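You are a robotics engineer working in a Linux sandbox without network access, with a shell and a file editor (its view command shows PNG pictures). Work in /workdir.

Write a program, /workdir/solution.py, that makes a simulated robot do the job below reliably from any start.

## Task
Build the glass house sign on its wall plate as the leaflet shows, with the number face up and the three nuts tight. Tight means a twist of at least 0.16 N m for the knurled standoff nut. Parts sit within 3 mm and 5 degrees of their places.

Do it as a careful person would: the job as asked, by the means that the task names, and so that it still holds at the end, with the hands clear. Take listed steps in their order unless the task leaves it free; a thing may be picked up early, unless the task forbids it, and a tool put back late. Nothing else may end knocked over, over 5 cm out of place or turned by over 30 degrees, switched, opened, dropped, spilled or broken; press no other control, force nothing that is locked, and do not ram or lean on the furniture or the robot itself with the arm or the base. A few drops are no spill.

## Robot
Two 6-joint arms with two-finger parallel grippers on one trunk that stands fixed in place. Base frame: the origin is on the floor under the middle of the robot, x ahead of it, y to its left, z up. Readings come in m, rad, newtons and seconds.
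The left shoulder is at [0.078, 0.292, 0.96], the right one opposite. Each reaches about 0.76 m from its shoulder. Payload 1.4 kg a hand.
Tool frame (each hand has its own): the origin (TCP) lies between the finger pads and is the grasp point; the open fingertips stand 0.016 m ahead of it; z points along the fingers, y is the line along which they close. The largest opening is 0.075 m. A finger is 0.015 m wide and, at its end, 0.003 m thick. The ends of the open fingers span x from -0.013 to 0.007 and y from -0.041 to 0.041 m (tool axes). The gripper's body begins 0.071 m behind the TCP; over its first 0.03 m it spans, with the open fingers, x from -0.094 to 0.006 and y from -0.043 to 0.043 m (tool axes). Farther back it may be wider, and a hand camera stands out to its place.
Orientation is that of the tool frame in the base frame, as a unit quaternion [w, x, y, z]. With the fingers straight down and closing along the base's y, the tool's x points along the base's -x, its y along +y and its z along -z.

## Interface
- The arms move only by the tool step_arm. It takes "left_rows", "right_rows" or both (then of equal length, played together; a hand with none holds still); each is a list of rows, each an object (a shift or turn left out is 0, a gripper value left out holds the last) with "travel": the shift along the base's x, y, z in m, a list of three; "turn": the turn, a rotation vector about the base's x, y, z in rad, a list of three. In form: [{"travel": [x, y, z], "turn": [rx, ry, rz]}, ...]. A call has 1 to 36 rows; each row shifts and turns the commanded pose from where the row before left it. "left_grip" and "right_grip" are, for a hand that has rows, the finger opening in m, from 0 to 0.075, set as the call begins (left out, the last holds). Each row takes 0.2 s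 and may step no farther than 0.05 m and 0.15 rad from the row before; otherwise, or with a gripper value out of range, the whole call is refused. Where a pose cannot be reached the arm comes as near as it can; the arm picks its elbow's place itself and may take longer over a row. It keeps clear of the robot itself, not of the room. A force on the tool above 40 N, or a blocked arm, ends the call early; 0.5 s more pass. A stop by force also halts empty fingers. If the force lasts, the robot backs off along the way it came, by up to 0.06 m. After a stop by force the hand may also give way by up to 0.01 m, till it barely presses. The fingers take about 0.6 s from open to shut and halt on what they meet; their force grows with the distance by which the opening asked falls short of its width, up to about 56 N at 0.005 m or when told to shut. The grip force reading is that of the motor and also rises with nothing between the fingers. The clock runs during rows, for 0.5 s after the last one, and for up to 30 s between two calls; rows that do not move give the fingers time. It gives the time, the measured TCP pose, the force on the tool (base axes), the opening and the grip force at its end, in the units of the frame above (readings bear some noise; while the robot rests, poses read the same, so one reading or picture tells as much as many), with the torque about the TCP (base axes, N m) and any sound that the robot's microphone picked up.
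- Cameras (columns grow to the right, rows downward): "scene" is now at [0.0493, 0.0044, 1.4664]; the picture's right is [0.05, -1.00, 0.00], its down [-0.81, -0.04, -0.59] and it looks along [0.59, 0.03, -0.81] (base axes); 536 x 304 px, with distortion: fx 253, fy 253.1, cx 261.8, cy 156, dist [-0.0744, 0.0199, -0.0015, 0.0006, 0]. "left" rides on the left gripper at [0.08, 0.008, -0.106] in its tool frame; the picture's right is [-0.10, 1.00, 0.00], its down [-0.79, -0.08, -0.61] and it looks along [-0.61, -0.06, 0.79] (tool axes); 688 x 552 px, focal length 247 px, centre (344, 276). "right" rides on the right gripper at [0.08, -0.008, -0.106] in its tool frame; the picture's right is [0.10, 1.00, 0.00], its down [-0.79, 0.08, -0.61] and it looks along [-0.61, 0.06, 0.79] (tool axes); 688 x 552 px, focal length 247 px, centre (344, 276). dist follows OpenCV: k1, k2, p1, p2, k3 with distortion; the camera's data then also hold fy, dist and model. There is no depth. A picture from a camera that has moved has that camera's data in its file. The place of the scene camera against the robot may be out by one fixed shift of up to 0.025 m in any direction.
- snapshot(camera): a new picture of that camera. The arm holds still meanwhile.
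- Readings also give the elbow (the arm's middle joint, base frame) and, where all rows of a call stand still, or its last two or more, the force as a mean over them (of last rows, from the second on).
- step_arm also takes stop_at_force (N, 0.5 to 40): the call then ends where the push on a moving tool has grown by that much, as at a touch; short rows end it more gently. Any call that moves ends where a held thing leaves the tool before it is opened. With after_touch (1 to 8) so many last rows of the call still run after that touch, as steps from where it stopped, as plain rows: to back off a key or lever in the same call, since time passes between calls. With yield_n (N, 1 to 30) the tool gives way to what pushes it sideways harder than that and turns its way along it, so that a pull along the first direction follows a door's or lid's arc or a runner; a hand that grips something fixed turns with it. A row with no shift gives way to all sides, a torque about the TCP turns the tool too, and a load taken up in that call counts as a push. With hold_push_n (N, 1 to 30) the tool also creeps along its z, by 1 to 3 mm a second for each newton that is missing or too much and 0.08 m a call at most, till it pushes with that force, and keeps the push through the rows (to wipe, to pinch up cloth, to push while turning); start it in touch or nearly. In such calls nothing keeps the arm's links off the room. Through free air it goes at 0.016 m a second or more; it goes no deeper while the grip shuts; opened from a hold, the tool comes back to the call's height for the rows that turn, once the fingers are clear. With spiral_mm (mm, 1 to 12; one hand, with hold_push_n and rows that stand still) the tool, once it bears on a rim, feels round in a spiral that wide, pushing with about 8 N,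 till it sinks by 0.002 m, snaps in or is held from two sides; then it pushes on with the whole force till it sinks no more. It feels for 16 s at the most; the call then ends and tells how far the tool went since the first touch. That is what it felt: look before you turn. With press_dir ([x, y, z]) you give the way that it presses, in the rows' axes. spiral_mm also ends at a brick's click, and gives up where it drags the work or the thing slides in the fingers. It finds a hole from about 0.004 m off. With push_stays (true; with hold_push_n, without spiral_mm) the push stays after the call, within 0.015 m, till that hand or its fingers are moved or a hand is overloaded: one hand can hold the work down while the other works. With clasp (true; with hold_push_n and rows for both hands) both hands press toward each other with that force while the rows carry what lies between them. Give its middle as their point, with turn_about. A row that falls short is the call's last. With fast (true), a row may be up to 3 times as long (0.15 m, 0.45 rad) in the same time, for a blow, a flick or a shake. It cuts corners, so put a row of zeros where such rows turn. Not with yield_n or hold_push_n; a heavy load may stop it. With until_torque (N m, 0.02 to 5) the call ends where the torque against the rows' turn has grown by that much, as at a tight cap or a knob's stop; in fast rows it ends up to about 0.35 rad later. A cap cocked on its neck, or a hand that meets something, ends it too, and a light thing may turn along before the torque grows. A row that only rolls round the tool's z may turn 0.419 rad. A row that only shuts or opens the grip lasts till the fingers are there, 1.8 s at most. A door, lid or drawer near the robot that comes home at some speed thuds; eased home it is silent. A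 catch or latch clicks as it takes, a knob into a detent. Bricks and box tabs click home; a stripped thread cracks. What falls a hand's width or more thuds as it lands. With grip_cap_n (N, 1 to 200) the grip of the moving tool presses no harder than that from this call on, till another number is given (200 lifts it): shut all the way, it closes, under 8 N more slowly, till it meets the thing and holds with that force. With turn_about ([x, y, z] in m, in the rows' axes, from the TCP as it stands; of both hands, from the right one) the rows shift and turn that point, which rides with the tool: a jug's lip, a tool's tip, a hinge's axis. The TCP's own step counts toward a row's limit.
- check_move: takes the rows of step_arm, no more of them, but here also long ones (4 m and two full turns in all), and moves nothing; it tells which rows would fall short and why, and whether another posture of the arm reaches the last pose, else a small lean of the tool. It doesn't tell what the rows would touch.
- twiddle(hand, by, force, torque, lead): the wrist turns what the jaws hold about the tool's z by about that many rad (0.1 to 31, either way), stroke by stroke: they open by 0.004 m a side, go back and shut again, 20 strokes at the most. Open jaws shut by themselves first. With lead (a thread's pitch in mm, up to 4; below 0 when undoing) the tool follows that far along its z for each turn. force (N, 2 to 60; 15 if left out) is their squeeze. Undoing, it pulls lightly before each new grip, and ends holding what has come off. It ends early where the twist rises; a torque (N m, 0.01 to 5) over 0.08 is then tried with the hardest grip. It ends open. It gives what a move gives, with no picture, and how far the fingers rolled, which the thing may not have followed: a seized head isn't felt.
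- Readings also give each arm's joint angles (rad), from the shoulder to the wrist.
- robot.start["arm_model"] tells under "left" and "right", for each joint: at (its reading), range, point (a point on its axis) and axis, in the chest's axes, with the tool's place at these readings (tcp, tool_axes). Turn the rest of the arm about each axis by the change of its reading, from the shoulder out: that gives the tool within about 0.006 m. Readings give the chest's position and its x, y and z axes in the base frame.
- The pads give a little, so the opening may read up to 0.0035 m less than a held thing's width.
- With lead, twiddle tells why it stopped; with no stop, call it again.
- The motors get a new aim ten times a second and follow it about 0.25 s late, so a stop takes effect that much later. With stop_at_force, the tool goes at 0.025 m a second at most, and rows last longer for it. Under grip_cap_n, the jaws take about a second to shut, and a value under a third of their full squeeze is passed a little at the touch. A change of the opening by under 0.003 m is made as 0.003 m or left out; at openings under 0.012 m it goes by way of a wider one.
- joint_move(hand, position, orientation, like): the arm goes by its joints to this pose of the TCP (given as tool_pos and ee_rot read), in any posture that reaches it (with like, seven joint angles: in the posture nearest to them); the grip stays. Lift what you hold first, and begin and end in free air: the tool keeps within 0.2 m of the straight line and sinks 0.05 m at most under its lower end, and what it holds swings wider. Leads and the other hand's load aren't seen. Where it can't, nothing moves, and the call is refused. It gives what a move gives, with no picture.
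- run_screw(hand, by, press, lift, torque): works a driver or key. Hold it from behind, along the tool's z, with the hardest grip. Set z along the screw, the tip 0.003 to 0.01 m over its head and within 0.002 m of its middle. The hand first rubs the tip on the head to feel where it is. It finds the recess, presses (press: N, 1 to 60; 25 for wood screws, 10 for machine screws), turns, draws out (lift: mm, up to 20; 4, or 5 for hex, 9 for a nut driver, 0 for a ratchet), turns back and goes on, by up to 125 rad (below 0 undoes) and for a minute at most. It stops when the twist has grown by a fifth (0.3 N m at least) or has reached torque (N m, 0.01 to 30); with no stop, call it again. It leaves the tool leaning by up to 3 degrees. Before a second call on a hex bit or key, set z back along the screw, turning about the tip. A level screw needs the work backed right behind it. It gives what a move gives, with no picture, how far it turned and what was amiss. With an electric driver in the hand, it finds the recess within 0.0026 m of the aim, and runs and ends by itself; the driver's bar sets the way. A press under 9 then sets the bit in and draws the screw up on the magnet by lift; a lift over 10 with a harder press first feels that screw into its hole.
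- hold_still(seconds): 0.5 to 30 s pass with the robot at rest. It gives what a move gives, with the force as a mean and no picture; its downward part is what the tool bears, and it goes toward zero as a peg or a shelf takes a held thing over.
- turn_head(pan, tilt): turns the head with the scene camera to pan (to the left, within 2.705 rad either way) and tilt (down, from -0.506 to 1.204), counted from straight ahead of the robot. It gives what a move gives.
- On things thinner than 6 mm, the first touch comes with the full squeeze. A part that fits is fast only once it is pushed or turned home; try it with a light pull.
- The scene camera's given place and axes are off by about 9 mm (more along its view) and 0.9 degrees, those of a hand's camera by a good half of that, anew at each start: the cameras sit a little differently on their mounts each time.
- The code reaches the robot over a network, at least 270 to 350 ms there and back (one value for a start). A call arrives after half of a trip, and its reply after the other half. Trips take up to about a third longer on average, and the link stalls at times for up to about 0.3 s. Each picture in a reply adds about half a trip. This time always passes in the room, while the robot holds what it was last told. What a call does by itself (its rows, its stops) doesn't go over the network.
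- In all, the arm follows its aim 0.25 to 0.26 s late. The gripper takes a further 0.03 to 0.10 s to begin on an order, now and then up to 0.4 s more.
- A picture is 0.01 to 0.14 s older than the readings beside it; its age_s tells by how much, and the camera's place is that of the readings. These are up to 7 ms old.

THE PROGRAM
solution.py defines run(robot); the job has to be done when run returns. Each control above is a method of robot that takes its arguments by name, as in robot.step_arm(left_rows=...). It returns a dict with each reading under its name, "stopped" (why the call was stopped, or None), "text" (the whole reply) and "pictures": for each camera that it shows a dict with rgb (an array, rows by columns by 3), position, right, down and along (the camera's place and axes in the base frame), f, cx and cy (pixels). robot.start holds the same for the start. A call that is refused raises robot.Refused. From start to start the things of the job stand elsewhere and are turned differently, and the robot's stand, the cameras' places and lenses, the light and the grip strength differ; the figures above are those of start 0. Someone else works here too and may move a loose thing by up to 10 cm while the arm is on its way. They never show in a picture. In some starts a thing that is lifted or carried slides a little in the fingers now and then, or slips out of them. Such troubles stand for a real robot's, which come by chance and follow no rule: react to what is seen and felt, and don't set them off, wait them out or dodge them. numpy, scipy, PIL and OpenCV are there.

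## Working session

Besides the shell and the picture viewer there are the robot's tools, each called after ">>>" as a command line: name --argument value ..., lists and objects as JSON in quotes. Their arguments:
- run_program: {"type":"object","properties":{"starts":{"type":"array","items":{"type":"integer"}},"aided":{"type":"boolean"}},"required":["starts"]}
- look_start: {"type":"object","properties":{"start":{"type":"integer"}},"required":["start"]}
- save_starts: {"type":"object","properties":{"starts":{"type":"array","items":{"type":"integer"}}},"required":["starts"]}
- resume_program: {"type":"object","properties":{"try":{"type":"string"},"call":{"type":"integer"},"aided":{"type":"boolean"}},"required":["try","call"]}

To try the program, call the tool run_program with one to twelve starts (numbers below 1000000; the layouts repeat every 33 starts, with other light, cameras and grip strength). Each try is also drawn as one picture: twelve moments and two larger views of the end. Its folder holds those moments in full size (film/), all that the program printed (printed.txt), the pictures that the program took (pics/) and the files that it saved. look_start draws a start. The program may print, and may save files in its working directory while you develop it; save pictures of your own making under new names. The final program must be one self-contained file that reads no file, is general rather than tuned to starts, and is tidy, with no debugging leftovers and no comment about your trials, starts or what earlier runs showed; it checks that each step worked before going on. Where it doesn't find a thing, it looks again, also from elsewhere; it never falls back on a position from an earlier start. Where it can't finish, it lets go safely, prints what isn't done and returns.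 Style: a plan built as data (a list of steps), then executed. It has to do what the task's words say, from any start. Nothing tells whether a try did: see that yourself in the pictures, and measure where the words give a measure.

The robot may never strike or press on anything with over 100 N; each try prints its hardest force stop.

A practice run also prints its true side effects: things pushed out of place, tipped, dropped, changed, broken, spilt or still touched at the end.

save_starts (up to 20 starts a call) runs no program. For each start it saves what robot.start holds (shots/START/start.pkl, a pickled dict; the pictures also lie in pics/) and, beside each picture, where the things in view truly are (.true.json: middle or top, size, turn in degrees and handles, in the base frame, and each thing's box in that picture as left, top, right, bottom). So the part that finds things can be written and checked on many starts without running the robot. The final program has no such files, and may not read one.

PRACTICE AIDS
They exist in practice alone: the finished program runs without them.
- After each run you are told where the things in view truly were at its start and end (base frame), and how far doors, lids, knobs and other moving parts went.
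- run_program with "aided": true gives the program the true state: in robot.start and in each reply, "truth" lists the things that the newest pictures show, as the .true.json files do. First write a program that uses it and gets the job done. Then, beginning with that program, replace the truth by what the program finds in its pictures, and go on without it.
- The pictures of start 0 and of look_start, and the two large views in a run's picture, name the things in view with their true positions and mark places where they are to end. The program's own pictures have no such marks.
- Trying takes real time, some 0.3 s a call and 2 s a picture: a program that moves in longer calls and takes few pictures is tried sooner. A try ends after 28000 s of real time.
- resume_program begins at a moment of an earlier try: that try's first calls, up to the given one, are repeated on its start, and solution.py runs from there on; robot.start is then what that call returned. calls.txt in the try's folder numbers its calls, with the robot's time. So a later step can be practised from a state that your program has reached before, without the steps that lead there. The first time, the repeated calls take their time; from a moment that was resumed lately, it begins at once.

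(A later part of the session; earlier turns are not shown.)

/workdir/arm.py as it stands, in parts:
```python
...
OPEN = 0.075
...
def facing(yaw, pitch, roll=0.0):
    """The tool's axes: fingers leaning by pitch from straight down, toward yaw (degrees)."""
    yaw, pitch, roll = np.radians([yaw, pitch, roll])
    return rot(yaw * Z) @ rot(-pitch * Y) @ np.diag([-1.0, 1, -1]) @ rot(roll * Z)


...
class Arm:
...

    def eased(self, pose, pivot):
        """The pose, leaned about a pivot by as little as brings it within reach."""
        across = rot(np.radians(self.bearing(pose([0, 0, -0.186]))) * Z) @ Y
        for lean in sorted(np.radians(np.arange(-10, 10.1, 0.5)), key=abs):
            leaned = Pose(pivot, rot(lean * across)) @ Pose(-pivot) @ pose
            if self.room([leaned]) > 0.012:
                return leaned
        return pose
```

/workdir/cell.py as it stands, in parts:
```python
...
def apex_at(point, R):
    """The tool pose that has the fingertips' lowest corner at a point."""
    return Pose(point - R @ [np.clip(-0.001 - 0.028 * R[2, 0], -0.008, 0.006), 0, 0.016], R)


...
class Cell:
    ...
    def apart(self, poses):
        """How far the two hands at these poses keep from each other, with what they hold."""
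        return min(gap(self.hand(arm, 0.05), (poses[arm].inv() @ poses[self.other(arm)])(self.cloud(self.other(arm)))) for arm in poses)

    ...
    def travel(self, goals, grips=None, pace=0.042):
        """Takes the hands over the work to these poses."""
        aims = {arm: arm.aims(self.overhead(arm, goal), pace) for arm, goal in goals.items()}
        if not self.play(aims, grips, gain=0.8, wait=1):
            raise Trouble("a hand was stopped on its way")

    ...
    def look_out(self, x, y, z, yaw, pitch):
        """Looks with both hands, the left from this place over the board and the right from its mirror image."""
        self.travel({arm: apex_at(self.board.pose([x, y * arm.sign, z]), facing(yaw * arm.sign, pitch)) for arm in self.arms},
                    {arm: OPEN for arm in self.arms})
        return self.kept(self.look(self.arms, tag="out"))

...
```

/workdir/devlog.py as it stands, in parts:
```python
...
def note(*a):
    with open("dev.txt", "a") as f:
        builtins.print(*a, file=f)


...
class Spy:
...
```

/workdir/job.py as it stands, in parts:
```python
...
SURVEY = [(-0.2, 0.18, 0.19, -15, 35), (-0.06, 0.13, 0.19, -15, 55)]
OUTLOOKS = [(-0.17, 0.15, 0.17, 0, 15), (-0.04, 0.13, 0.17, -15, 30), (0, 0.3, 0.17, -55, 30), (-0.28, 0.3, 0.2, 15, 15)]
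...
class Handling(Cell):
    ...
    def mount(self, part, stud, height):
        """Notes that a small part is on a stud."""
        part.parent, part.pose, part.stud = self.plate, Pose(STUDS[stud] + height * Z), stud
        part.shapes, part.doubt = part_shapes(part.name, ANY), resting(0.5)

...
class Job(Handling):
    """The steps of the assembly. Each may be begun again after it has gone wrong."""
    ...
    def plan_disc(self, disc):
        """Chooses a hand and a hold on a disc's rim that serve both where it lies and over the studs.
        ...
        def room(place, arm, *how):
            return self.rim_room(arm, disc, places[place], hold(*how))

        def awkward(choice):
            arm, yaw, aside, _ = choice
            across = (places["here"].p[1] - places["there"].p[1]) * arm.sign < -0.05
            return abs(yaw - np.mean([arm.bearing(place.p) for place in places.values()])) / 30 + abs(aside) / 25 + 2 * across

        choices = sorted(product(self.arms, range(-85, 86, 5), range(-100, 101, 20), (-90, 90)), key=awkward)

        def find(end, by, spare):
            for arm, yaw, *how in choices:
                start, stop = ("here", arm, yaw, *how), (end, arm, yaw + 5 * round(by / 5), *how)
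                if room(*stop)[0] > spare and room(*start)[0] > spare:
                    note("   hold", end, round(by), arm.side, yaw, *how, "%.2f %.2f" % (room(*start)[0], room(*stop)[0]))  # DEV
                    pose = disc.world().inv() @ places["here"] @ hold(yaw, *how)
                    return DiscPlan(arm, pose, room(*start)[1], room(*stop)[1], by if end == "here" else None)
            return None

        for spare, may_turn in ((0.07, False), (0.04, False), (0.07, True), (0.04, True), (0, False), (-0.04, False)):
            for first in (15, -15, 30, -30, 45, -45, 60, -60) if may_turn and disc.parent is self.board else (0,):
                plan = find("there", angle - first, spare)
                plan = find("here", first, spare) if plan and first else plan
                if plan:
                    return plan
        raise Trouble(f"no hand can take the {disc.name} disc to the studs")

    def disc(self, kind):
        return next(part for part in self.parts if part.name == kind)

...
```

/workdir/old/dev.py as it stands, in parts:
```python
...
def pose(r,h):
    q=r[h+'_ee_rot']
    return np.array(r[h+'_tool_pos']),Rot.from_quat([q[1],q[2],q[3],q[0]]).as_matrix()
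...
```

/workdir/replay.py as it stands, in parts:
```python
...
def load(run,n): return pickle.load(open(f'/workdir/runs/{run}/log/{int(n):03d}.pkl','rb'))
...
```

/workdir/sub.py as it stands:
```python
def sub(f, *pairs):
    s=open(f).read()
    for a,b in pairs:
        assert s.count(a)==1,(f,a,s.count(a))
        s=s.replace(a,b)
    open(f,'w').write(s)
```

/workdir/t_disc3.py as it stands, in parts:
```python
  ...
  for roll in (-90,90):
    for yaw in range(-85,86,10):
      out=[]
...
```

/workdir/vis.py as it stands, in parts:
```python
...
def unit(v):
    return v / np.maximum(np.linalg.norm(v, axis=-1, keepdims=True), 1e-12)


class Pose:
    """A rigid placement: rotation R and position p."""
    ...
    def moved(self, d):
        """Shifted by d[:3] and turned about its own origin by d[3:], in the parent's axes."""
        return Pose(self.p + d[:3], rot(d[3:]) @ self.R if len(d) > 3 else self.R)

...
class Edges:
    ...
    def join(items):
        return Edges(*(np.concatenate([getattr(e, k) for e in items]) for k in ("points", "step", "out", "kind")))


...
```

```bash
cd /workdir && export OMP_NUM_THREADS=1 && sed -i 's/range(-85,86,10)/range(-85,86,5)/' t_disc3.py; python t_disc3.py 0.5 0 green | grep "^l" | grep -v "^l ... ...[.c ]*$" > tmp/g1.txt & python t_disc3.py 0.55 0.05 green | grep "^l" > tmp/g2.txt; wait; head -14 tmp/g1.txt; grep -A8 "l 90  -85" tmp/g1.txt;  echo; head -14 tmp/g2.txt;grep -A8 "l 90  -85" tmp/g2.txt; grep -h "plan disc\|hold \|plan green\|plan clear" runs/01[3-9]*/dev.txt | sort | uniq -c | head -30
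```

```text
l -90  -85 .c .c .c .c .c .c .c .c .c .c .r
l -90  -80 .c .c .c .c .c .c .c .c .c .c .r
l -90  -75 -c .c .c .c .c .c .c .c .c .c rr
l -90  -70 3c 3c -c .c .c .c .c .. -. -c rr
l -90  -65 8c 8c 7c 4c 0c -c -. -. .. .. .r
l -90  -60 8c 8c 8c 8c 7. 1. .. .. .. .. ..
l -90  -55 8c 8c 8c 7. 0. .. .. .. .. .. ..
l -90  -50 8c 8c 5x -. .. .. .. .. .. .. ..
l -90  -45 6x 3x -. .. .. .. .. .. .. .. ..
l -90  -40 0x -. .. .. .. .. .. .. .. .. ..
l -90  -10 .. .. .. .. .. .. .. .. .. .. .r
l -90   -5 .. .. .. .. .. .. .. .. .. .c .r
l -90    0 .. .. .. .. .. .. .. .. .. .c .r
l -90    5 .. .. .. .. .. .. .. .. .c .c .r
l 90  -85 .r .c .c .c .c .. .. .. .. .. ..
l 90  -80 .r .c .c .c .- .. .. .. .. .. ..
l 90  -75 rr .c .- .- .. .. .. .. .. .. ..
l 90  -70 rr 1c 0- .. .. .. .. .. .. .. ..
l 90  -65 rr -c -. .. .. .. .. .. .. .. ..
l 90  -60 .r .. .. .. .. .. .. .. .. .. ..
l 90  -10 .. .. .. .. .. .. .. .- .c .c .c
l 90   -5 .r .. .. .. .. .. .- .6 .c .c .c
l 90    0 .r .. .. .. .- .0 .6 .c .c .c .c

l -90  -85 .c .c .c .c .c .c .c .c .c .c .r
l -90  -80 .c .c .c .c .c .c .c .c .c .c .r
l -90  -75 .c .c .c .c .c .c .c .c .c .c .r
l -90  -70 xc .c .c .c .c .c .c .c .c .c rr
l -90  -65 5c 4c 1c -c .c .c .c -c -c 0c rr
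l -90  -60 8c 8c 8c 6c 2c -c 1c 2c 2c 0c rr
l -90  -55 8c 8c 8c 8x 8c 6c 6. 5. 0. -c rr
l -90  -50 8c 8c 8x 8x 8c 8. 3. -. -. -. rr
l -90  -45 8x 8x 8- 8- 8. 2. -. .. .. .. .r
l -90  -40 8x 8x 8- 8. 1. .. .. .. .. .. ..
l -90  -35 8x 8- 7. 0. .. .. .. .. .. .. ..
l -90  -30 8x 6. 0. .. .. .. .. .. .. .. ..
l -90  -25 4c -. .. .. .. .. .. .. .. .. ..
l -90  -20 -. .. .. .. .. .. .. .. .. .. ..
l 90  -85 .r .c .c .c .c .3 .c .c .- .. .-
l 90  -80 .r .c .c .c .8 .c .c .. .. .. ..
l 90  -75 .r .c .8 .8 .3 .c .. .. .. .. ..
l 90  -70 rr -c .8 .4 .- .. .. .. .. .. ..
l 90  -65 rr 3c 14 -- -. .. .. .. .. .. ..
l 90  -60 rr 8c 8c 7. 1. .. .. .. .. .. ..
l 90  -55 rr 8c 5. 0. .. .. .. .. .. .. ..
l 90  -50 rr 3c -. .. .. .. .. .. .. .. ..
l 90  -45 rr -. .. .. .. .. .. .. .. .. ..
      1 plan clear right 65 60 90 0.04
      1 plan green left -45 -100 -90 0.0
      1 plan green left -45 -100 -90 0.09
      1 plan green left -50 -40 -90 0.25
      1 plan green left -50 -40 -90 0.27
```

```bash
cd /workdir && export OMP_NUM_THREADS=1 && python - <<'E'
from sub import sub
sub('job.py',("range(-100, 101, 20), (-90, 90))","range(-100, 101, 10), (-90, 90))"),
("for spare, may_turn in ((0.07, False), (0.04, False), (0.07, True), (0.04, True), (0, False), (-0.04, False)):",
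 "for spare, may_turn in ((0.07, False), (0.04, False), (0.07, True), (0.04, True), (0.015, False), (0.015, True), (-0.04, False)):"))
E
cat > t_disc4.py <<'E'
import sys,time,pickle,types
import job,cell,devlog
from job import *
job.note=cell.note=lambda *a: print('   ',*a)
for C in [(.5,.1),(.5,0),(.55,0),(.55,.05),(.6,-.1),(.6,-.05),(.6,.05),(.65,0)][int(sys.argv[1])::2]:
  for kind in ('green','clear'):
    r=types.SimpleNamespace(start=pickle.load(open('shots/0/start.pkl','rb')),Refused=ZeroDivisionError)
    c=Job(r); c.board.pose=Pose([*C,0.76])
    for k in ('long',)+(('short',) if kind=='clear' else ()):
        for i in range(3): c.mount(next(p for p in c.parts if p.name==k and p.stud is None),i,SEAT[k])
    if kind=='clear':
        g=c.disc('green'); g.parent=c.plate; g.pose=Pose(SEAT['green']*Z)
    t=time.time(); c.plan_disc(c.disc(kind)); print(C,kind,'%.0f s'%(time.time()-t))
E
python t_disc4.py 0 > tmp/d0.txt & python t_disc4.py 1 > tmp/d1.txt; wait; cat tmp/d0.txt tmp/d1.txt
```

```text
       hold there -30 right 45 -50 90 0.08 0.06
       hold there -30 right 45 -50 90 0.08 0.06
       hold here 30 left -60 -100 -90 0.03 0.02
(0.5, 0.1) green 34 s
       hold there 0 right 65 30 90 0.08 0.08
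(0.5, 0.1) clear 5 s
       hold there 0 left -65 -60 90 0.08 0.08
(0.55, 0) green 7 s
       hold there 0 right 60 50 90 0.08 0.08
(0.55, 0) clear 7 s
       hold there 0 left -50 20 -90 0.07 0.08
(0.6, -0.1) green 3 s
       hold there 0 right 50 30 90 0.08 0.08
(0.6, -0.1) clear 5 s
       hold there 0 left -55 30 -90 0.08 0.08
(0.6, 0.05) green 4 s
       hold there 0 right 50 -10 90 0.07 0.08
(0.6, 0.05) clear 3 s
       hold there -15 right 10 0 -90 0.08 0.08
       hold here 15 right 35 -40 90 0.08 0.08
(0.5, 0) green 16 s
       hold there 0 right 60 50 90 0.08 0.08
(0.5, 0) clear 5 s
       hold there -15 left -60 -40 90 0.08 0.08
       hold here 15 left -55 -40 -90 0.08 0.08
(0.55, 0.05) green 21 s
       hold there 0 right 65 30 90 0.08 0.08
(0.55, 0.05) clear 6 s
       hold there 0 left -50 20 -90 0.08 0.08
(0.6, -0.05) green 4 s
       hold there 0 right 55 -10 90 0.08 0.08
(0.6, -0.05) clear 3 s
       hold there 0 left -30 0 -90 0.08 0.08
(0.65, 0) green 0 s
       hold there 0 right 35 0 90 0.08 0.08
(0.65, 0) clear 1 s
```

```bash
cd /workdir && export OMP_NUM_THREADS=1 && python - <<'E'
from sub import sub
sub('cell.py',('''        self.travel({arm: apex_at(self.board.pose([x, y * arm.sign, z]), facing(yaw * arm.sign, pitch)) for arm in self.arms},
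                    {arm: OPEN for arm in self.arms})
''','''        goals = {arm: arm.drawn_in(apex_at(self.board.pose([x, y * arm.sign, z]), facing(yaw * arm.sign, pitch))) for arm in self.arms}
        self.travel(goals, {arm: OPEN for arm in self.arms})
'''))
sub('arm.py',('''    def eased(self, pose, pivot):''','''    def drawn_in(self, pose):
        """The pose, drawn toward the shoulder by as little as brings it well within reach."""
        home = unit((self.pivots[0] - pose.p) * [1, 1, 0])
        poses = (pose.moved(back * home) for back in np.arange(0, 0.25, 0.01))
        return next((p for p in poses if self.room([p], 0.06) > 0.06), pose)

    def eased(self, pose, pivot):'''))
E
cat > t_out.py <<'E'
import sys,time,pickle,types
import job,cell,devlog
from job import *
for C in [(.5,.1),(.5,0),(.55,0),(.6,-.1),(.6,0),(.65,0),(.65,.1),(.65,-.05)]:
    r=types.SimpleNamespace(start=pickle.load(open('shots/0/start.pkl','rb')),Refused=ZeroDivisionError)
    c=Job(r); c.board.pose=Pose([*C,0.76]); out=[]
    for x,y,z,yaw,pitch in SURVEY+OUTLOOKS:
        want={arm:apex_at(c.board.pose([x, y * arm.sign, z]), facing(yaw * arm.sign, pitch)) for arm in c.arms}
        g={a:a.drawn_in(p) for a,p in want.items()}
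        out.append('/'.join('%d(%.2f)'%(np.linalg.norm(g[a].p-want[a].p)*1e3,a.room([g[a]],-1)) for a in c.arms)+' ap%.2f'%c.apart(g))
    print(C,*out,sep=' | ')
E
python t_out.py
cat > solution.py <<'E'
import os, sys, traceback
os.environ["OMP_NUM_THREADS"] = "1"
sys.path.insert(0, "/workdir")
import job
from job import *


def run(robot):
    try:
        job.run(Spy(robot))
    except Exception:
        note(traceback.format_exc())
E
cp solution.py dev_solution.py
```

```text
(0.5, 0.1) | 0(0.35)/0(0.30) ap0.24 | 0(0.35)/0(0.29) ap0.17 | 0(0.29)/0(0.23) ap0.17 | 0(0.26)/0(0.20) ap0.14 | 0(0.17)/0(0.21) ap0.31 | 0(0.31)/0(0.31) ap0.35
(0.5, 0) | 0(0.34)/0(0.34) ap0.24 | 0(0.33)/0(0.33) ap0.17 | 0(0.27)/0(0.27) ap0.17 | 0(0.24)/0(0.24) ap0.14 | 0(0.20)/0(0.20) ap0.31 | 0(0.32)/0(0.32) ap0.35
(0.55, 0) | 0(0.32)/0(0.32) ap0.24 | 0(0.30)/0(0.30) ap0.17 | 0(0.24)/0(0.24) ap0.17 | 0(0.20)/0(0.20) ap0.14 | 0(0.14)/0(0.14) ap0.31 | 0(0.31)/0(0.31) ap0.35
(0.6, -0.1) | 0(0.27)/0(0.30) ap0.24 | 0(0.24)/0(0.29) ap0.17 | 0(0.16)/0(0.23) ap0.17 | 9(0.09)/0(0.18) ap0.14 | 9(0.08)/40(0.08) ap0.31 | 0(0.27)/0(0.27) ap0.35
(0.6, 0) | 0(0.30)/0(0.30) ap0.24 | 0(0.27)/0(0.27) ap0.17 | 0(0.21)/0(0.21) ap0.17 | 0(0.15)/0(0.15) ap0.14 | 20(0.09)/19(0.09) ap0.31 | 0(0.28)/0(0.28) ap0.35
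(0.65, 0) | 0(0.27)/0(0.27) ap0.24 | 0(0.24)/0(0.24) ap0.17 | 0(0.16)/0(0.16) ap0.17 | 10(0.08)/10(0.08) ap0.14 | 69(0.09)/69(0.09) ap0.31 | 0(0.26)/0(0.26) ap0.35
(0.65, 0.1) | 0(0.28)/0(0.24) ap0.24 | 0(0.25)/0(0.20) ap0.17 | 0(0.19)/0(0.08) ap0.17 | 0(0.11)/50(0.08) ap0.15 | 89(0.08)/59(0.07) ap0.31 | 0(0.25)/0(0.24) ap0.35
(0.65, -0.05) | 0(0.26)/0(0.27) ap0.24 | 0(0.22)/0(0.25) ap0.17 | 0(0.13)/0(0.18) ap0.17 | 29(0.09)/0(0.09) ap0.14 | 60(0.08)/69(0.06) ap0.31 | 0(0.25)/0(0.25) ap0.35
```

>>> run_program --starts '[0,1,2,3,4,6,7,8,17,26,28,31]' --aided true

```text
start 0: the program ran to its end; ended at 1658 s after 753 calls; force stops 0; side effects: none; picture: runs/020_start0/film.png
truly, at the start (base frame, m): green drilled disc middle [0.62, 0.235, 0.822], turned -90.0 degrees; clear number disc middle [0.62, -0.235, 0.822], turned -90.0 degrees; long standoff barrel middle [0.47, 0.206, 0.774], turned 0.0 degrees; short standoff barrel middle [0.47, 0.05, 0.768], turned 0.0 degrees; white nylon bush middle [0.47, -0.05, 0.772], turned 0.0 degrees; long standoff barrel middle [0.47, 0.258, 0.774], turned 0.0 degrees; short standoff barrel middle [0.47, 0.102, 0.768], turned 0.0 degrees; white nylon bush middle [0.47, -0.102, 0.772], turned 0.0 degrees; long standoff barrel middle [0.47, 0.31, 0.774], turned 0.0 degrees; short standoff barrel middle [0.47, 0.154, 0.768], turned 0.0 degrees; white nylon bush middle [0.47, -0.154, 0.772], turned 0.0 degrees; knurled standoff nut middle [0.47, -0.206, 0.767], turned 0.0 degrees; knurled standoff nut middle [0.47, -0.258, 0.767], turned 0.0 degrees; knurled standoff nut middle [0.47, -0.31, 0.767], turned 0.0 degrees; steel wall plate middle [0.612, 0.0, 0.847], turned -90.0 degrees; sign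 work board middle [0.58, 0.0, 0.78], turned -90.0 degrees
truly, at the end (base frame, m): green drilled disc middle [0.6, 0.0, 0.846], turned -93.0 degrees; clear number disc middle [0.599, 0.0, 0.867], turned -91.0 degrees; short standoff barrel middle [0.649, -0.001, 0.857], turned 3.0 degrees; white nylon bush middle [0.65, -0.001, 0.87], turned -4.0 degrees; long standoff barrel middle [0.576, 0.044, 0.83], turned -25.0 degrees; short standoff barrel middle [0.577, 0.044, 0.857], turned -2.0 degrees; white nylon bush middle [0.576, 0.044, 0.87], turned -1.0 degrees; long standoff barrel middle [0.574, -0.042, 0.83], turned -36.0 degrees; short standoff barrel middle [0.573, -0.042, 0.857], turned -15.0 degrees; white nylon bush middle [0.574, -0.042, 0.87], turned 2.0 degrees; knurled standoff nut middle [0.65, -0.001, 0.882], turned 5.0 degrees; knurled standoff nut middle [0.576, 0.044, 0.882], turned 6.0 degrees; knurled standoff nut middle [0.574, -0.043, 0.882], turned 0.0 degrees
last look at the sign: a nut stands high on its stud
last look at the sign: a nut stands high on its stud
last look at the sign: a nut stands high on its stud
last look at the sign: a nut stands high on its stud
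Not done: last look at the sign

start 1: the program ran to its end; ended at 287 s after 180 calls; force stops 0; side effects: none; picture: runs/020_start1/film.png
truly, at the start (base frame, m): green drilled disc middle [0.52, 0.235, 0.822], turned -90.0 degrees; clear number disc middle [0.52, -0.235, 0.822], turned -90.0 degrees; long standoff barrel middle [0.37, 0.206, 0.774], turned 0.0 degrees; short standoff barrel middle [0.37, 0.05, 0.768], turned 0.0 degrees; white nylon bush middle [0.37, -0.05, 0.772], turned 0.0 degrees; long standoff barrel middle [0.37, 0.258, 0.774], turned 0.0 degrees; short standoff barrel middle [0.37, 0.102, 0.768], turned 0.0 degrees; white nylon bush middle [0.37, -0.102, 0.772], turned 0.0 degrees; long standoff barrel middle [0.37, 0.31, 0.774], turned 0.0 degrees; short standoff barrel middle [0.37, 0.154, 0.768], turned 0.0 degrees; white nylon bush middle [0.37, -0.154, 0.772], turned 0.0 degrees; knurled standoff nut middle [0.37, -0.206, 0.767], turned 0.0 degrees; knurled standoff nut middle [0.37, -0.258, 0.767], turned 0.0 degrees; knurled standoff nut middle [0.37, -0.31, 0.767], turned 0.0 degrees; steel wall plate middle [0.512, 0.0, 0.847], turned -90.0 degrees; sign work board middle [0.48, 0.0, 0.78], turned -90.0 degrees
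truly, at the end (base frame, m): green drilled disc middle [0.5, 0.001, 0.846], turned -89.0 degrees; clear number disc middle [0.52, -0.235, 0.822], turned -90.0 degrees; long standoff barrel middle [0.55, -0.001, 0.83], turned -12.0 degrees; short standoff barrel middle [0.37, 0.05, 0.768], turned 0.0 degrees; long standoff barrel middle [0.475, 0.043, 0.83], turned -27.0 degrees; short standoff barrel middle [0.37, 0.102, 0.768], turned 0.0 degrees; white nylon bush middle [0.37, -0.102, 0.772], turned 0.0 degrees; long standoff barrel middle [0.475, -0.043, 0.83], turned -40.0 degrees; short standoff barrel middle [0.37, 0.154, 0.768], turned 0.0 degrees; white nylon bush middle [0.37, -0.154, 0.772], turned 0.0 degrees; knurled standoff nut middle [0.37, -0.206, 0.767], turned 0.0 degrees; knurled standoff nut middle [0.37, -0.258, 0.767], turned 0.0 degrees; knurled standoff nut middle [0.37, -0.31, 0.767], turned 0.0 degrees; steel wall plate middle [0.513, 0.0, 0.847], turned -90.0 degrees; sign work board middle [0.48, 0.0, 0.78], turned -90.0 degrees; house sign leaflet middle [0.778, 0.006, 0.873], turned -92.0 degrees
short barrel on stud 1: a hand was stopped on its way
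short barrel on stud 1: a hand was stopped on its way
short barrel on stud 1: a hand was stopped on its way
short barrel on stud 1: a hand was stopped on its way
Not done: short barrel on stud 1; short barrel on stud 2; short barrel on stud 3; clear disc, number up; bush on stud 1; bush on stud 2; bush on stud 3; bushes down in the glass; nut tight on stud 1; nut tight on stud 2; nut tight on stud 3; last look at the sign
stand clear: a hand was stopped on its way

start 2: the program ran to its end; ended at 155 s after 90 calls; force stops 0; side effects: none; picture: runs/020_start2/film.png
truly, at the start (base frame, m): green drilled disc middle [0.57, 0.235, 0.822], turned -90.0 degrees; clear number disc middle [0.57, -0.235, 0.822], turned -90.0 degrees; long standoff barrel middle [0.42, 0.206, 0.774], turned 0.0 degrees; short standoff barrel middle [0.42, 0.05, 0.768], turned 0.0 degrees; white nylon bush middle [0.42, -0.05, 0.772], turned 0.0 degrees; long standoff barrel middle [0.42, 0.258, 0.774], turned 0.0 degrees; short standoff barrel middle [0.42, 0.102, 0.768], turned 0.0 degrees; white nylon bush middle [0.42, -0.102, 0.772], turned 0.0 degrees; long standoff barrel middle [0.42, 0.31, 0.774], turned 0.0 degrees; short standoff barrel middle [0.42, 0.154, 0.768], turned 0.0 degrees; white nylon bush middle [0.42, -0.154, 0.772], turned 0.0 degrees; knurled standoff nut middle [0.42, -0.206, 0.767], turned 0.0 degrees; knurled standoff nut middle [0.42, -0.258, 0.767], turned 0.0 degrees; knurled standoff nut middle [0.42, -0.31, 0.767], turned 0.0 degrees; steel wall plate middle [0.562, 0.0, 0.847], turned -90.0 degrees; sign work board middle [0.53, 0.0, 0.78], turned -90.0 degrees
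truly, at the end (base frame, m): green drilled disc middle [0.57, 0.235, 0.822], turned -90.0 degrees; clear number disc middle [0.57, -0.235, 0.822], turned -90.0 degrees; long standoff barrel middle [0.601, 0.0, 0.83], turned -12.0 degrees; short standoff barrel middle [0.42, 0.05, 0.768], turned 0.0 degrees; white nylon bush middle [0.42, -0.05, 0.772], turned 0.0 degrees; long standoff barrel middle [0.526, 0.043, 0.83], turned -25.0 degrees; short standoff barrel middle [0.42, 0.102, 0.768], turned 0.0 degrees; white nylon bush middle [0.42, -0.102, 0.772], turned 0.0 degrees; long standoff barrel middle [0.401, 0.002, 0.774], turned -154.0 degrees; short standoff barrel middle [0.42, 0.154, 0.768], turned 0.0 degrees; white nylon bush middle [0.42, -0.154, 0.772], turned 0.0 degrees; knurled standoff nut middle [0.42, -0.206, 0.767], turned 0.0 degrees; knurled standoff nut middle [0.42, -0.258, 0.767], turned 0.0 degrees; knurled standoff nut middle [0.42, -0.31, 0.767], turned 0.0 degrees
long barrel on stud 3: the long has slipped out of the fingers
long barrel on stud 3: a hand was stopped on its way
long barrel on stud 3: a hand was stopped on its way
long barrel on stud 3: a hand was stopped on its way
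Not done: long barrel on stud 3; green disc; short barrel on stud 1; short barrel on stud 2; short barrel on stud 3; clear disc, number up; bush on stud 1; bush on stud 2; bush on stud 3; bushes down in the glass; nut tight on stud 1; nut tight on stud 2; nut tight on stud 3; last look at the sign

start 3: the program ran to its end; ended at 325 s after 187 calls; force stops 0; side effects: none; picture: runs/020_start3/film.png
truly, at the start (base frame, m): green drilled disc middle [0.62, 0.135, 0.822], turned -90.0 degrees; clear number disc middle [0.62, -0.335, 0.822], turned -90.0 degrees; long standoff barrel middle [0.47, 0.106, 0.774], turned 0.0 degrees; short standoff barrel middle [0.47, -0.05, 0.768], turned 0.0 degrees; white nylon bush middle [0.47, -0.15, 0.772], turned 0.0 degrees; long standoff barrel middle [0.47, 0.158, 0.774], turned 0.0 degrees; short standoff barrel middle [0.47, 0.002, 0.768], turned 0.0 degrees; white nylon bush middle [0.47, -0.202, 0.772], turned 0.0 degrees; long standoff barrel middle [0.47, 0.21, 0.774], turned 0.0 degrees; short standoff barrel middle [0.47, 0.054, 0.768], turned 0.0 degrees; white nylon bush middle [0.47, -0.254, 0.772], turned 0.0 degrees; knurled standoff nut middle [0.47, -0.306, 0.767], turned 0.0 degrees; knurled standoff nut middle [0.47, -0.358, 0.767], turned 0.0 degrees; knurled standoff nut middle [0.47, -0.41, 0.767], turned 0.0 degrees
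truly, at the end (base frame, m): green drilled disc middle [0.599, -0.099, 0.846], turned -90.0 degrees; clear number disc middle [0.62, -0.335, 0.822], turned -90.0 degrees; short standoff barrel middle [0.65, -0.1, 0.857], turned -14.0 degrees; white nylon bush middle [0.47, -0.15, 0.772], turned 0.0 degrees; long standoff barrel middle [0.575, -0.056, 0.83], turned -16.0 degrees; short standoff barrel middle [0.575, -0.056, 0.857], turned 3.0 degrees; white nylon bush middle [0.47, -0.202, 0.772], turned 0.0 degrees; long standoff barrel middle [0.575, -0.143, 0.83], turned -29.0 degrees; short standoff barrel middle [0.575, -0.144, 0.857], turned -21.0 degrees; white nylon bush middle [0.47, -0.254, 0.772], turned 0.0 degrees; knurled standoff nut middle [0.47, -0.306, 0.767], turned 0.0 degrees; knurled standoff nut middle [0.47, -0.358, 0.767], turned 0.0 degrees; knurled standoff nut middle [0.47, -0.41, 0.767], turned 0.0 degrees; steel wall plate middle [0.613, -0.1, 0.847], turned -90.0 degrees
clear disc, number up: the clear is not where it should be
clear disc, number up: the clear disc is not to be found
clear disc, number up: the clear disc is not to be found
clear disc, number up: the clear disc is not to be found
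Not done: clear disc, number up; bush on stud 1; bush on stud 2; bush on stud 3; bushes down in the glass; nut tight on stud 1; nut tight on stud 2; nut tight on stud 3; last look at the sign

start 4: the program ran to its end; ended at 576 s after 360 calls; force stops 1, the hardest at 40 N; side effects: none; picture: runs/020_start4/film.png
truly, at the start (base frame, m): green drilled disc middle [0.67, 0.185, 0.822], turned -90.0 degrees; clear number disc middle [0.67, -0.285, 0.822], turned -90.0 degrees; long standoff barrel middle [0.52, 0.156, 0.774], turned 0.0 degrees; short standoff barrel middle [0.52, 0.0, 0.768], turned 0.0 degrees; white nylon bush middle [0.52, -0.1, 0.772], turned 0.0 degrees; long standoff barrel middle [0.52, 0.208, 0.774], turned 0.0 degrees; short standoff barrel middle [0.52, 0.052, 0.768], turned 0.0 degrees; white nylon bush middle [0.52, -0.152, 0.772], turned 0.0 degrees; long standoff barrel middle [0.52, 0.26, 0.774], turned 0.0 degrees; short standoff barrel middle [0.52, 0.104, 0.768], turned 0.0 degrees; white nylon bush middle [0.52, -0.204, 0.772], turned 0.0 degrees; knurled standoff nut middle [0.52, -0.256, 0.767], turned 0.0 degrees; knurled standoff nut middle [0.52, -0.308, 0.767], turned 0.0 degrees; knurled standoff nut middle [0.52, -0.36, 0.767], turned 0.0 degrees
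truly, at the end (base frame, m): green drilled disc middle [0.65, -0.048, 0.846], turned -88.0 degrees; clear number disc middle [0.645, -0.06, 0.886], turned -96.0 degrees; short standoff barrel middle [0.7, -0.049, 0.857], turned -57.0 degrees; white nylon bush middle [0.644, -0.105, 0.893], turned -170.0 degrees; long standoff barrel middle [0.624, -0.007, 0.83], turned -69.0 degrees; short standoff barrel middle [0.625, -0.007, 0.857], turned 5.0 degrees; white nylon bush middle [0.578, -0.086, 0.893], turned -95.0 degrees; long standoff barrel middle [0.625, -0.093, 0.83], turned -32.0 degrees; short standoff barrel middle [0.625, -0.094, 0.857], turned 42.0 degrees; white nylon bush middle [0.585, -0.177, 0.764], turned 85.0 degrees; knurled standoff nut middle [0.52, -0.256, 0.767], turned 0.0 degrees; knurled standoff nut middle [0.52, -0.308, 0.767], turned 0.0 degrees; knurled standoff nut middle [0.52, -0.36, 0.767], turned 0.0 degrees; steel wall plate middle [0.662, -0.05, 0.847], turned -90.0 degrees; sign work board middle [0.63, -0.049, 0.78], turned -90.0 degrees; house sign leaflet middle [0.934, -0.026, 0.873], turned -94.0 degrees
short barrel on stud 2: the short is not where it should be
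bushes down in the glass: the clear is not where it should be

start 6: the program ran to its end; ended at 1060 s after 569 calls; force stops 0; side effects: none; picture: runs/020_start6/film.png
truly, at the start (base frame, m): green drilled disc middle [0.62, 0.335, 0.822], turned -90.0 degrees; clear number disc middle [0.62, -0.135, 0.822], turned -90.0 degrees; long standoff barrel middle [0.47, 0.306, 0.774], turned 0.0 degrees; short standoff barrel middle [0.47, 0.15, 0.768], turned 0.0 degrees; white nylon bush middle [0.47, 0.05, 0.772], turned 0.0 degrees; long standoff barrel middle [0.47, 0.358, 0.774], turned 0.0 degrees; short standoff barrel middle [0.47, 0.202, 0.768], turned 0.0 degrees; white nylon bush middle [0.47, -0.002, 0.772], turned 0.0 degrees; long standoff barrel middle [0.47, 0.41, 0.774], turned 0.0 degrees; short standoff barrel middle [0.47, 0.254, 0.768], turned 0.0 degrees; white nylon bush middle [0.47, -0.054, 0.772], turned 0.0 degrees; knurled standoff nut middle [0.47, -0.106, 0.767], turned 0.0 degrees; knurled standoff nut middle [0.47, -0.158, 0.767], turned 0.0 degrees; knurled standoff nut middle [0.47, -0.21, 0.767], turned 0.0 degrees; steel wall plate middle [0.612, 0.1, 0.847], turned -90.0 degrees; sign work board middle [0.58, 0.1, 0.78], turned -90.0 degrees
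truly, at the end (base frame, m): green drilled disc middle [0.599, 0.101, 0.846], turned -92.0 degrees; clear number disc middle [0.6, 0.1, 0.867], turned -89.0 degrees; short standoff barrel middle [0.649, 0.101, 0.857], turned 1.0 degrees; white nylon bush middle [0.65, 0.101, 0.87], turned 14.0 degrees; long standoff barrel middle [0.575, 0.144, 0.83], turned -26.0 degrees; short standoff barrel middle [0.575, 0.144, 0.857], turned -5.0 degrees; white nylon bush middle [0.574, 0.143, 0.87], turned 24.0 degrees; long standoff barrel middle [0.574, 0.057, 0.83], turned -46.0 degrees; short standoff barrel middle [0.575, 0.057, 0.857], turned -23.0 degrees; white nylon bush middle [0.575, 0.057, 0.87], turned 6.0 degrees; knurled standoff nut middle [0.65, 0.1, 0.882], turned -24.0 degrees; knurled standoff nut middle [0.63, 0.173, 0.877], turned -115.0 degrees; knurled standoff nut middle [0.47, -0.21, 0.767], turned 0.0 degrees; steel wall plate middle [0.612, 0.1, 0.847], turned -90.0 degrees; sign work board middle [0.58, 0.1, 0.78], turned -90.0 degrees
nut tight on stud 1: the nut has slipped out of the fingers
nut tight on stud 1: a hand was stopped on its way
nut tight on stud 1: the left hand can't reach [0.61 0.11 0.9 ]
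nut tight on stud 2: the nut is not where it should be
nut tight on stud 2: the fingers have missed the nut
nut tight on stud 2: no hand can take the nut from where it is
nut tight on stud 2: no hand can take the nut from where it is
Not done: nut tight on stud 2; nut tight on stud 3; last look at the sign

start 7: the program ran to its end; ended at 187 s after 107 calls; force stops 0; side effects: none; picture: runs/020_start7/film.png
truly, at the start (base frame, m): green drilled disc middle [0.57, 0.285, 0.822], turned -90.0 degrees; clear number disc middle [0.57, -0.185, 0.822], turned -90.0 degrees; long standoff barrel middle [0.42, 0.256, 0.774], turned 0.0 degrees; short standoff barrel middle [0.42, 0.1, 0.768], turned 0.0 degrees; white nylon bush middle [0.42, 0.0, 0.772], turned 0.0 degrees; long standoff barrel middle [0.42, 0.308, 0.774], turned 0.0 degrees; short standoff barrel middle [0.42, 0.152, 0.768], turned 0.0 degrees; white nylon bush middle [0.42, -0.052, 0.772], turned 0.0 degrees; long standoff barrel middle [0.42, 0.36, 0.774], turned 0.0 degrees; short standoff barrel middle [0.42, 0.204, 0.768], turned 0.0 degrees; white nylon bush middle [0.42, -0.104, 0.772], turned 0.0 degrees; knurled standoff nut middle [0.42, -0.156, 0.767], turned 0.0 degrees; knurled standoff nut middle [0.42, -0.208, 0.767], turned 0.0 degrees; knurled standoff nut middle [0.42, -0.26, 0.767], turned 0.0 degrees; steel wall plate middle [0.562, 0.05, 0.847], turned -90.0 degrees; sign work board middle [0.53, 0.05, 0.78], turned -90.0 degrees
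truly, at the end (base frame, m): green drilled disc middle [0.57, 0.285, 0.822], turned -90.0 degrees; clear number disc middle [0.57, -0.185, 0.822], turned -90.0 degrees; long standoff barrel middle [0.6, 0.05, 0.83], turned -21.0 degrees; short standoff barrel middle [0.42, 0.1, 0.768], turned 0.0 degrees; white nylon bush middle [0.42, 0.0, 0.772], turned 0.0 degrees; long standoff barrel middle [0.526, 0.093, 0.83], turned -26.0 degrees; short standoff barrel middle [0.42, 0.152, 0.768], turned 0.0 degrees; white nylon bush middle [0.42, -0.052, 0.772], turned 0.0 degrees; long standoff barrel middle [0.525, 0.007, 0.83], turned -41.0 degrees; short standoff barrel middle [0.42, 0.204, 0.768], turned 0.0 degrees; white nylon bush middle [0.42, -0.104, 0.772], turned 0.0 degrees; knurled standoff nut middle [0.42, -0.156, 0.767], turned 0.0 degrees; knurled standoff nut middle [0.42, -0.208, 0.767], turned 0.0 degrees; knurled standoff nut middle [0.42, -0.26, 0.767], turned 0.0 degrees; steel wall plate middle [0.563, 0.05, 0.847], turned -90.0 degrees
green disc: the green is not where it should be
green disc: the green disc is not to be found
green disc: the green disc is not to be found
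green disc: the green disc is not to be found
Not done: green disc; short barrel on stud 1; short barrel on stud 2; short barrel on stud 3; clear disc, number up; bush on stud 1; bush on stud 2; bush on stud 3; bushes down in the glass; nut tight on stud 1; nut tight on stud 2; nut tight on stud 3; last look at the sign

start 8: the program ran to its end; ended at 623 s after 385 calls; force stops 0; side effects: none; picture: runs/020_start8/film.png
truly, at the start (base frame, m): green drilled disc middle [0.62, 0.285, 0.822], turned -90.0 degrees; clear number disc middle [0.62, -0.185, 0.822], turned -90.0 degrees; long standoff barrel middle [0.47, 0.256, 0.774], turned 0.0 degrees; short standoff barrel middle [0.47, 0.1, 0.768], turned 0.0 degrees; white nylon bush middle [0.47, 0.0, 0.772], turned 0.0 degrees; long standoff barrel middle [0.47, 0.308, 0.774], turned 0.0 degrees; short standoff barrel middle [0.47, 0.152, 0.768], turned 0.0 degrees; white nylon bush middle [0.47, -0.052, 0.772], turned 0.0 degrees; long standoff barrel middle [0.47, 0.36, 0.774], turned 0.0 degrees; short standoff barrel middle [0.47, 0.204, 0.768], turned 0.0 degrees; white nylon bush middle [0.47, -0.104, 0.772], turned 0.0 degrees; knurled standoff nut middle [0.47, -0.156, 0.767], turned 0.0 degrees; knurled standoff nut middle [0.47, -0.208, 0.767], turned 0.0 degrees; knurled standoff nut middle [0.47, -0.26, 0.767], turned 0.0 degrees; steel wall plate middle [0.612, 0.05, 0.847], turned -90.0 degrees; sign work board middle [0.58, 0.05, 0.78], turned -90.0 degrees
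truly, at the end (base frame, m): green drilled disc middle [0.6, 0.05, 0.846], turned -91.0 degrees; clear number disc middle [0.6, 0.05, 0.867], turned -90.0 degrees; short standoff barrel middle [0.649, 0.051, 0.857], turned 7.0 degrees; white nylon bush middle [0.65, 0.051, 0.87], turned 35.0 degrees; long standoff barrel middle [0.575, 0.093, 0.83], turned -22.0 degrees; short standoff barrel middle [0.574, 0.094, 0.857], turned -2.0 degrees; white nylon bush middle [0.574, 0.094, 0.87], turned 2.0 degrees; long standoff barrel middle [0.576, 0.007, 0.83], turned -31.0 degrees; short standoff barrel middle [0.575, 0.006, 0.857], turned -18.0 degrees; white nylon bush middle [0.575, 0.007, 0.87], turned 6.0 degrees; knurled standoff nut middle [0.65, 0.051, 0.888], turned 7.0 degrees; knurled standoff nut middle [0.47, -0.208, 0.767], turned 0.0 degrees; knurled standoff nut middle [0.47, -0.26, 0.767], turned 0.0 degrees
nut tight on stud 1: the right hand can't reach [0.65 0.05 0.9 ]
nut tight on stud 1: no hand can take the nut from where it is
nut tight on stud 1: no hand can take the nut from where it is
nut tight on stud 1: no hand can take the nut from where it is
Not done: nut tight on stud 1; nut tight on stud 2; nut tight on stud 3; last look at the sign

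start 17: the program ran to its end; ended at 344 s after 232 calls; force stops 0; side effects: none; picture: runs/020_start17/film.png
truly, at the start (base frame, m): green drilled disc middle [0.62, 0.185, 0.822], turned -90.0 degrees; clear number disc middle [0.62, -0.285, 0.822], turned -90.0 degrees; long standoff barrel middle [0.47, 0.156, 0.774], turned 0.0 degrees; short standoff barrel middle [0.47, 0.0, 0.768], turned 0.0 degrees; white nylon bush middle [0.47, -0.1, 0.772], turned 0.0 degrees; long standoff barrel middle [0.47, 0.208, 0.774], turned 0.0 degrees; short standoff barrel middle [0.47, 0.052, 0.768], turned 0.0 degrees; white nylon bush middle [0.47, -0.152, 0.772], turned 0.0 degrees; long standoff barrel middle [0.47, 0.26, 0.774], turned 0.0 degrees; short standoff barrel middle [0.47, 0.104, 0.768], turned 0.0 degrees; white nylon bush middle [0.47, -0.204, 0.772], turned 0.0 degrees; knurled standoff nut middle [0.47, -0.256, 0.767], turned 0.0 degrees; knurled standoff nut middle [0.47, -0.308, 0.767], turned 0.0 degrees; knurled standoff nut middle [0.47, -0.36, 0.767], turned 0.0 degrees
truly, at the end (base frame, m): green drilled disc middle [0.601, -0.049, 0.846], turned -91.0 degrees; clear number disc middle [0.62, -0.285, 0.822], turned -90.0 degrees; short standoff barrel middle [0.65, -0.051, 0.857], turned -12.0 degrees; white nylon bush middle [0.47, -0.1, 0.772], turned 0.0 degrees; long standoff barrel middle [0.576, -0.007, 0.83], turned -25.0 degrees; short standoff barrel middle [0.576, -0.007, 0.857], turned 4.0 degrees; white nylon bush middle [0.47, -0.152, 0.772], turned 0.0 degrees; long standoff barrel middle [0.576, -0.093, 0.83], turned -37.0 degrees; short standoff barrel middle [0.575, -0.094, 0.857],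 turned -12.0 degrees; white nylon bush middle [0.47, -0.204, 0.772], turned 0.0 degrees; knurled standoff nut middle [0.47, -0.256, 0.767], turned 0.0 degrees; knurled standoff nut middle [0.47, -0.308, 0.767], turned 0.0 degrees; knurled standoff nut middle [0.47, -0.36, 0.767], turned 0.0 degrees
clear disc, number up: the clear is not where it should be
clear disc, number up: the clear disc is not to be found
clear disc, number up: the clear disc is not to be found
clear disc, number up: the clear disc is not to be found
Not done: clear disc, number up; bush on stud 1; bush on stud 2; bush on stud 3; bushes down in the glass; nut tight on stud 1; nut tight on stud 2; nut tight on stud 3; last look at the sign

start 26: the program ran to its end; ended at 168 s after 91 calls; force stops 0; side effects: none; picture: runs/020_start26/film.png
truly, at the start (base frame, m): green drilled disc middle [0.52, 0.335, 0.822], turned -90.0 degrees; clear number disc middle [0.52, -0.135, 0.822], turned -90.0 degrees; long standoff barrel middle [0.37, 0.306, 0.774], turned 0.0 degrees; short standoff barrel middle [0.37, 0.15, 0.768], turned 0.0 degrees; white nylon bush middle [0.37, 0.05, 0.772], turned 0.0 degrees; long standoff barrel middle [0.37, 0.358, 0.774], turned 0.0 degrees; short standoff barrel middle [0.37, 0.202, 0.768], turned 0.0 degrees; white nylon bush middle [0.37, -0.002, 0.772], turned 0.0 degrees; long standoff barrel middle [0.37, 0.41, 0.774], turned 0.0 degrees; short standoff barrel middle [0.37, 0.254, 0.768], turned 0.0 degrees; white nylon bush middle [0.37, -0.054, 0.772], turned 0.0 degrees; knurled standoff nut middle [0.37, -0.106, 0.767], turned 0.0 degrees; knurled standoff nut middle [0.37, -0.158, 0.767], turned 0.0 degrees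; knurled standoff nut middle [0.37, -0.21, 0.767], turned 0.0 degrees; steel wall plate middle [0.512, 0.1, 0.847], turned -90.0 degrees; sign work board middle [0.48, 0.1, 0.78], turned -90.0 degrees
truly, at the end (base frame, m): green drilled disc middle [0.52, 0.335, 0.822], turned -90.0 degrees; clear number disc middle [0.52, -0.135, 0.822], turned -90.0 degrees; long standoff barrel middle [0.55, 0.099, 0.83], turned -20.0 degrees; short standoff barrel middle [0.37, 0.15, 0.768], turned 0.0 degrees; white nylon bush middle [0.37, 0.05, 0.772], turned 0.0 degrees; long standoff barrel middle [0.474, 0.143, 0.83], turned -29.0 degrees; short standoff barrel middle [0.37, 0.202, 0.768], turned 0.0 degrees; white nylon bush middle [0.37, -0.002, 0.772], turned 0.0 degrees; long standoff barrel middle [0.474, 0.057, 0.83], turned -50.0 degrees; short standoff barrel middle [0.37, 0.254, 0.768], turned 0.0 degrees; white nylon bush middle [0.37, -0.054, 0.772], turned 0.0 degrees; knurled standoff nut middle [0.37, -0.106, 0.767], turned 0.0 degrees; knurled standoff nut middle [0.37, -0.158, 0.767], turned 0.0 degrees; knurled standoff nut middle [0.37, -0.21, 0.767], turned 0.0 degrees; steel wall plate middle [0.512, 0.1, 0.847], turned -90.0 degrees; sign work board middle [0.48, 0.1, 0.78], turned -90.0 degrees
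green disc: no hand can take the green disc to the studs
green disc: no hand can take the green disc to the studs
green disc: no hand can take the green disc to the studs
green disc: no hand can take the green disc to the studs
Not done: green disc; short barrel on stud 1; short barrel on stud 2; short barrel on stud 3; clear disc, number up; bush on stud 1; bush on stud 2; bush on stud 3; bushes down in the glass; nut tight on stud 1; nut tight on stud 2; nut tight on stud 3; last look at the sign

start 28: the program ran to its end; ended at 1868 s after 928 calls; force stops 0; side effects: none; picture: runs/020_start28/film.png
truly, at the start (base frame, m): green drilled disc middle [0.67, 0.235, 0.822], turned -90.0 degrees; clear number disc middle [0.67, -0.235, 0.822], turned -90.0 degrees; long standoff barrel middle [0.52, 0.206, 0.774], turned 0.0 degrees; short standoff barrel middle [0.52, 0.05, 0.768], turned 0.0 degrees; white nylon bush middle [0.52, -0.05, 0.772], turned 0.0 degrees; long standoff barrel middle [0.52, 0.258, 0.774], turned 0.0 degrees; short standoff barrel middle [0.52, 0.102, 0.768], turned 0.0 degrees; white nylon bush middle [0.52, -0.102, 0.772], turned 0.0 degrees; long standoff barrel middle [0.52, 0.31, 0.774], turned 0.0 degrees; short standoff barrel middle [0.52, 0.154, 0.768], turned 0.0 degrees; white nylon bush middle [0.52, -0.154, 0.772], turned 0.0 degrees; knurled standoff nut middle [0.52, -0.206, 0.767], turned 0.0 degrees; knurled standoff nut middle [0.52, -0.258, 0.767], turned 0.0 degrees; knurled standoff nut middle [0.52, -0.31, 0.767], turned 0.0 degrees
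truly, at the end (base frame, m): green drilled disc middle [0.649, 0.0, 0.846], turned -92.0 degrees; clear number disc middle [0.65, -0.001, 0.867], turned -91.0 degrees; short standoff barrel middle [0.699, -0.001, 0.857], turned 4.0 degrees; white nylon bush middle [0.7, -0.002, 0.87], turned 8.0 degrees; long standoff barrel middle [0.626, 0.044, 0.83], turned -25.0 degrees; short standoff barrel middle [0.627, 0.044, 0.857], turned -2.0 degrees; white nylon bush middle [0.626, 0.044, 0.87], turned -1.0 degrees; long standoff barrel middle [0.624, -0.042, 0.83], turned -34.0 degrees; short standoff barrel middle [0.624, -0.042, 0.857], turned -16.0 degrees; white nylon bush middle [0.624, -0.043, 0.87], turned 1.0 degrees; knurled standoff nut middle [0.7, -0.001, 0.882], turned -20.0 degrees; knurled standoff nut middle [0.626, 0.044, 0.882], turned 8.0 degrees; knurled standoff nut middle [0.624, -0.043, 0.882], turned -8.0 degrees
last look at the sign: a nut stands high on its stud
last look at the sign: a nut stands high on its stud
last look at the sign: a nut stands high on its stud
last look at the sign: a nut stands high on its stud
Not done: last look at the sign

start 31: the program ran to its end; ended at 2366 s after 1205 calls; force stops 0; side effects: none; picture: runs/020_start31/film.png
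truly, at the start (base frame, m): green drilled disc middle [0.67, 0.335, 0.822], turned -90.0 degrees; clear number disc middle [0.67, -0.135, 0.822], turned -90.0 degrees; long standoff barrel middle [0.52, 0.306, 0.774], turned 0.0 degrees; short standoff barrel middle [0.52, 0.15, 0.768], turned 0.0 degrees; white nylon bush middle [0.52, 0.05, 0.772], turned 0.0 degrees; long standoff barrel middle [0.52, 0.358, 0.774], turned 0.0 degrees; short standoff barrel middle [0.52, 0.202, 0.768], turned 0.0 degrees; white nylon bush middle [0.52, -0.002, 0.772], turned 0.0 degrees; long standoff barrel middle [0.52, 0.41, 0.774], turned 0.0 degrees; short standoff barrel middle [0.52, 0.254, 0.768], turned 0.0 degrees; white nylon bush middle [0.52, -0.054, 0.772], turned 0.0 degrees; knurled standoff nut middle [0.52, -0.106, 0.767], turned 0.0 degrees; knurled standoff nut middle [0.52, -0.158, 0.767], turned 0.0 degrees; knurled standoff nut middle [0.52, -0.21, 0.767], turned 0.0 degrees; steel wall plate middle [0.662, 0.1, 0.847], turned -90.0 degrees; sign work board middle [0.63, 0.1, 0.78], turned -90.0 degrees
truly, at the end (base frame, m): green drilled disc middle [0.649, 0.101, 0.846], turned -93.0 degrees; clear number disc middle [0.649, 0.1, 0.867], turned -92.0 degrees; short standoff barrel middle [0.7, 0.099, 0.857], turned -1.0 degrees; white nylon bush middle [0.7, 0.099, 0.87], turned 18.0 degrees; long standoff barrel middle [0.626, 0.144, 0.83], turned -25.0 degrees; short standoff barrel middle [0.626, 0.144, 0.857], turned -6.0 degrees; white nylon bush middle [0.626, 0.144, 0.87], turned 17.0 degrees; long standoff barrel middle [0.624, 0.058, 0.83], turned -40.0 degrees; short standoff barrel middle [0.624, 0.058, 0.857], turned -21.0 degrees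; white nylon bush middle [0.623, 0.058, 0.87], turned 16.0 degrees; knurled standoff nut middle [0.7, 0.099, 0.882], turned -10.0 degrees; knurled standoff nut middle [0.626, 0.144, 0.882], turned 9.0 degrees; knurled standoff nut middle [0.624, 0.057, 0.882], turned -1.0 degrees; steel wall plate middle [0.662, 0.1, 0.847], turned -92.0 degrees
nut tight on stud 3: the nut doesn't come tight
last look at the sign: a nut stands high on its stud
last look at the sign: a nut stands high on its stud
last look at the sign: a nut stands high on its stud
last look at the sign: a nut stands high on its stud
Not done: last look at the sign
```

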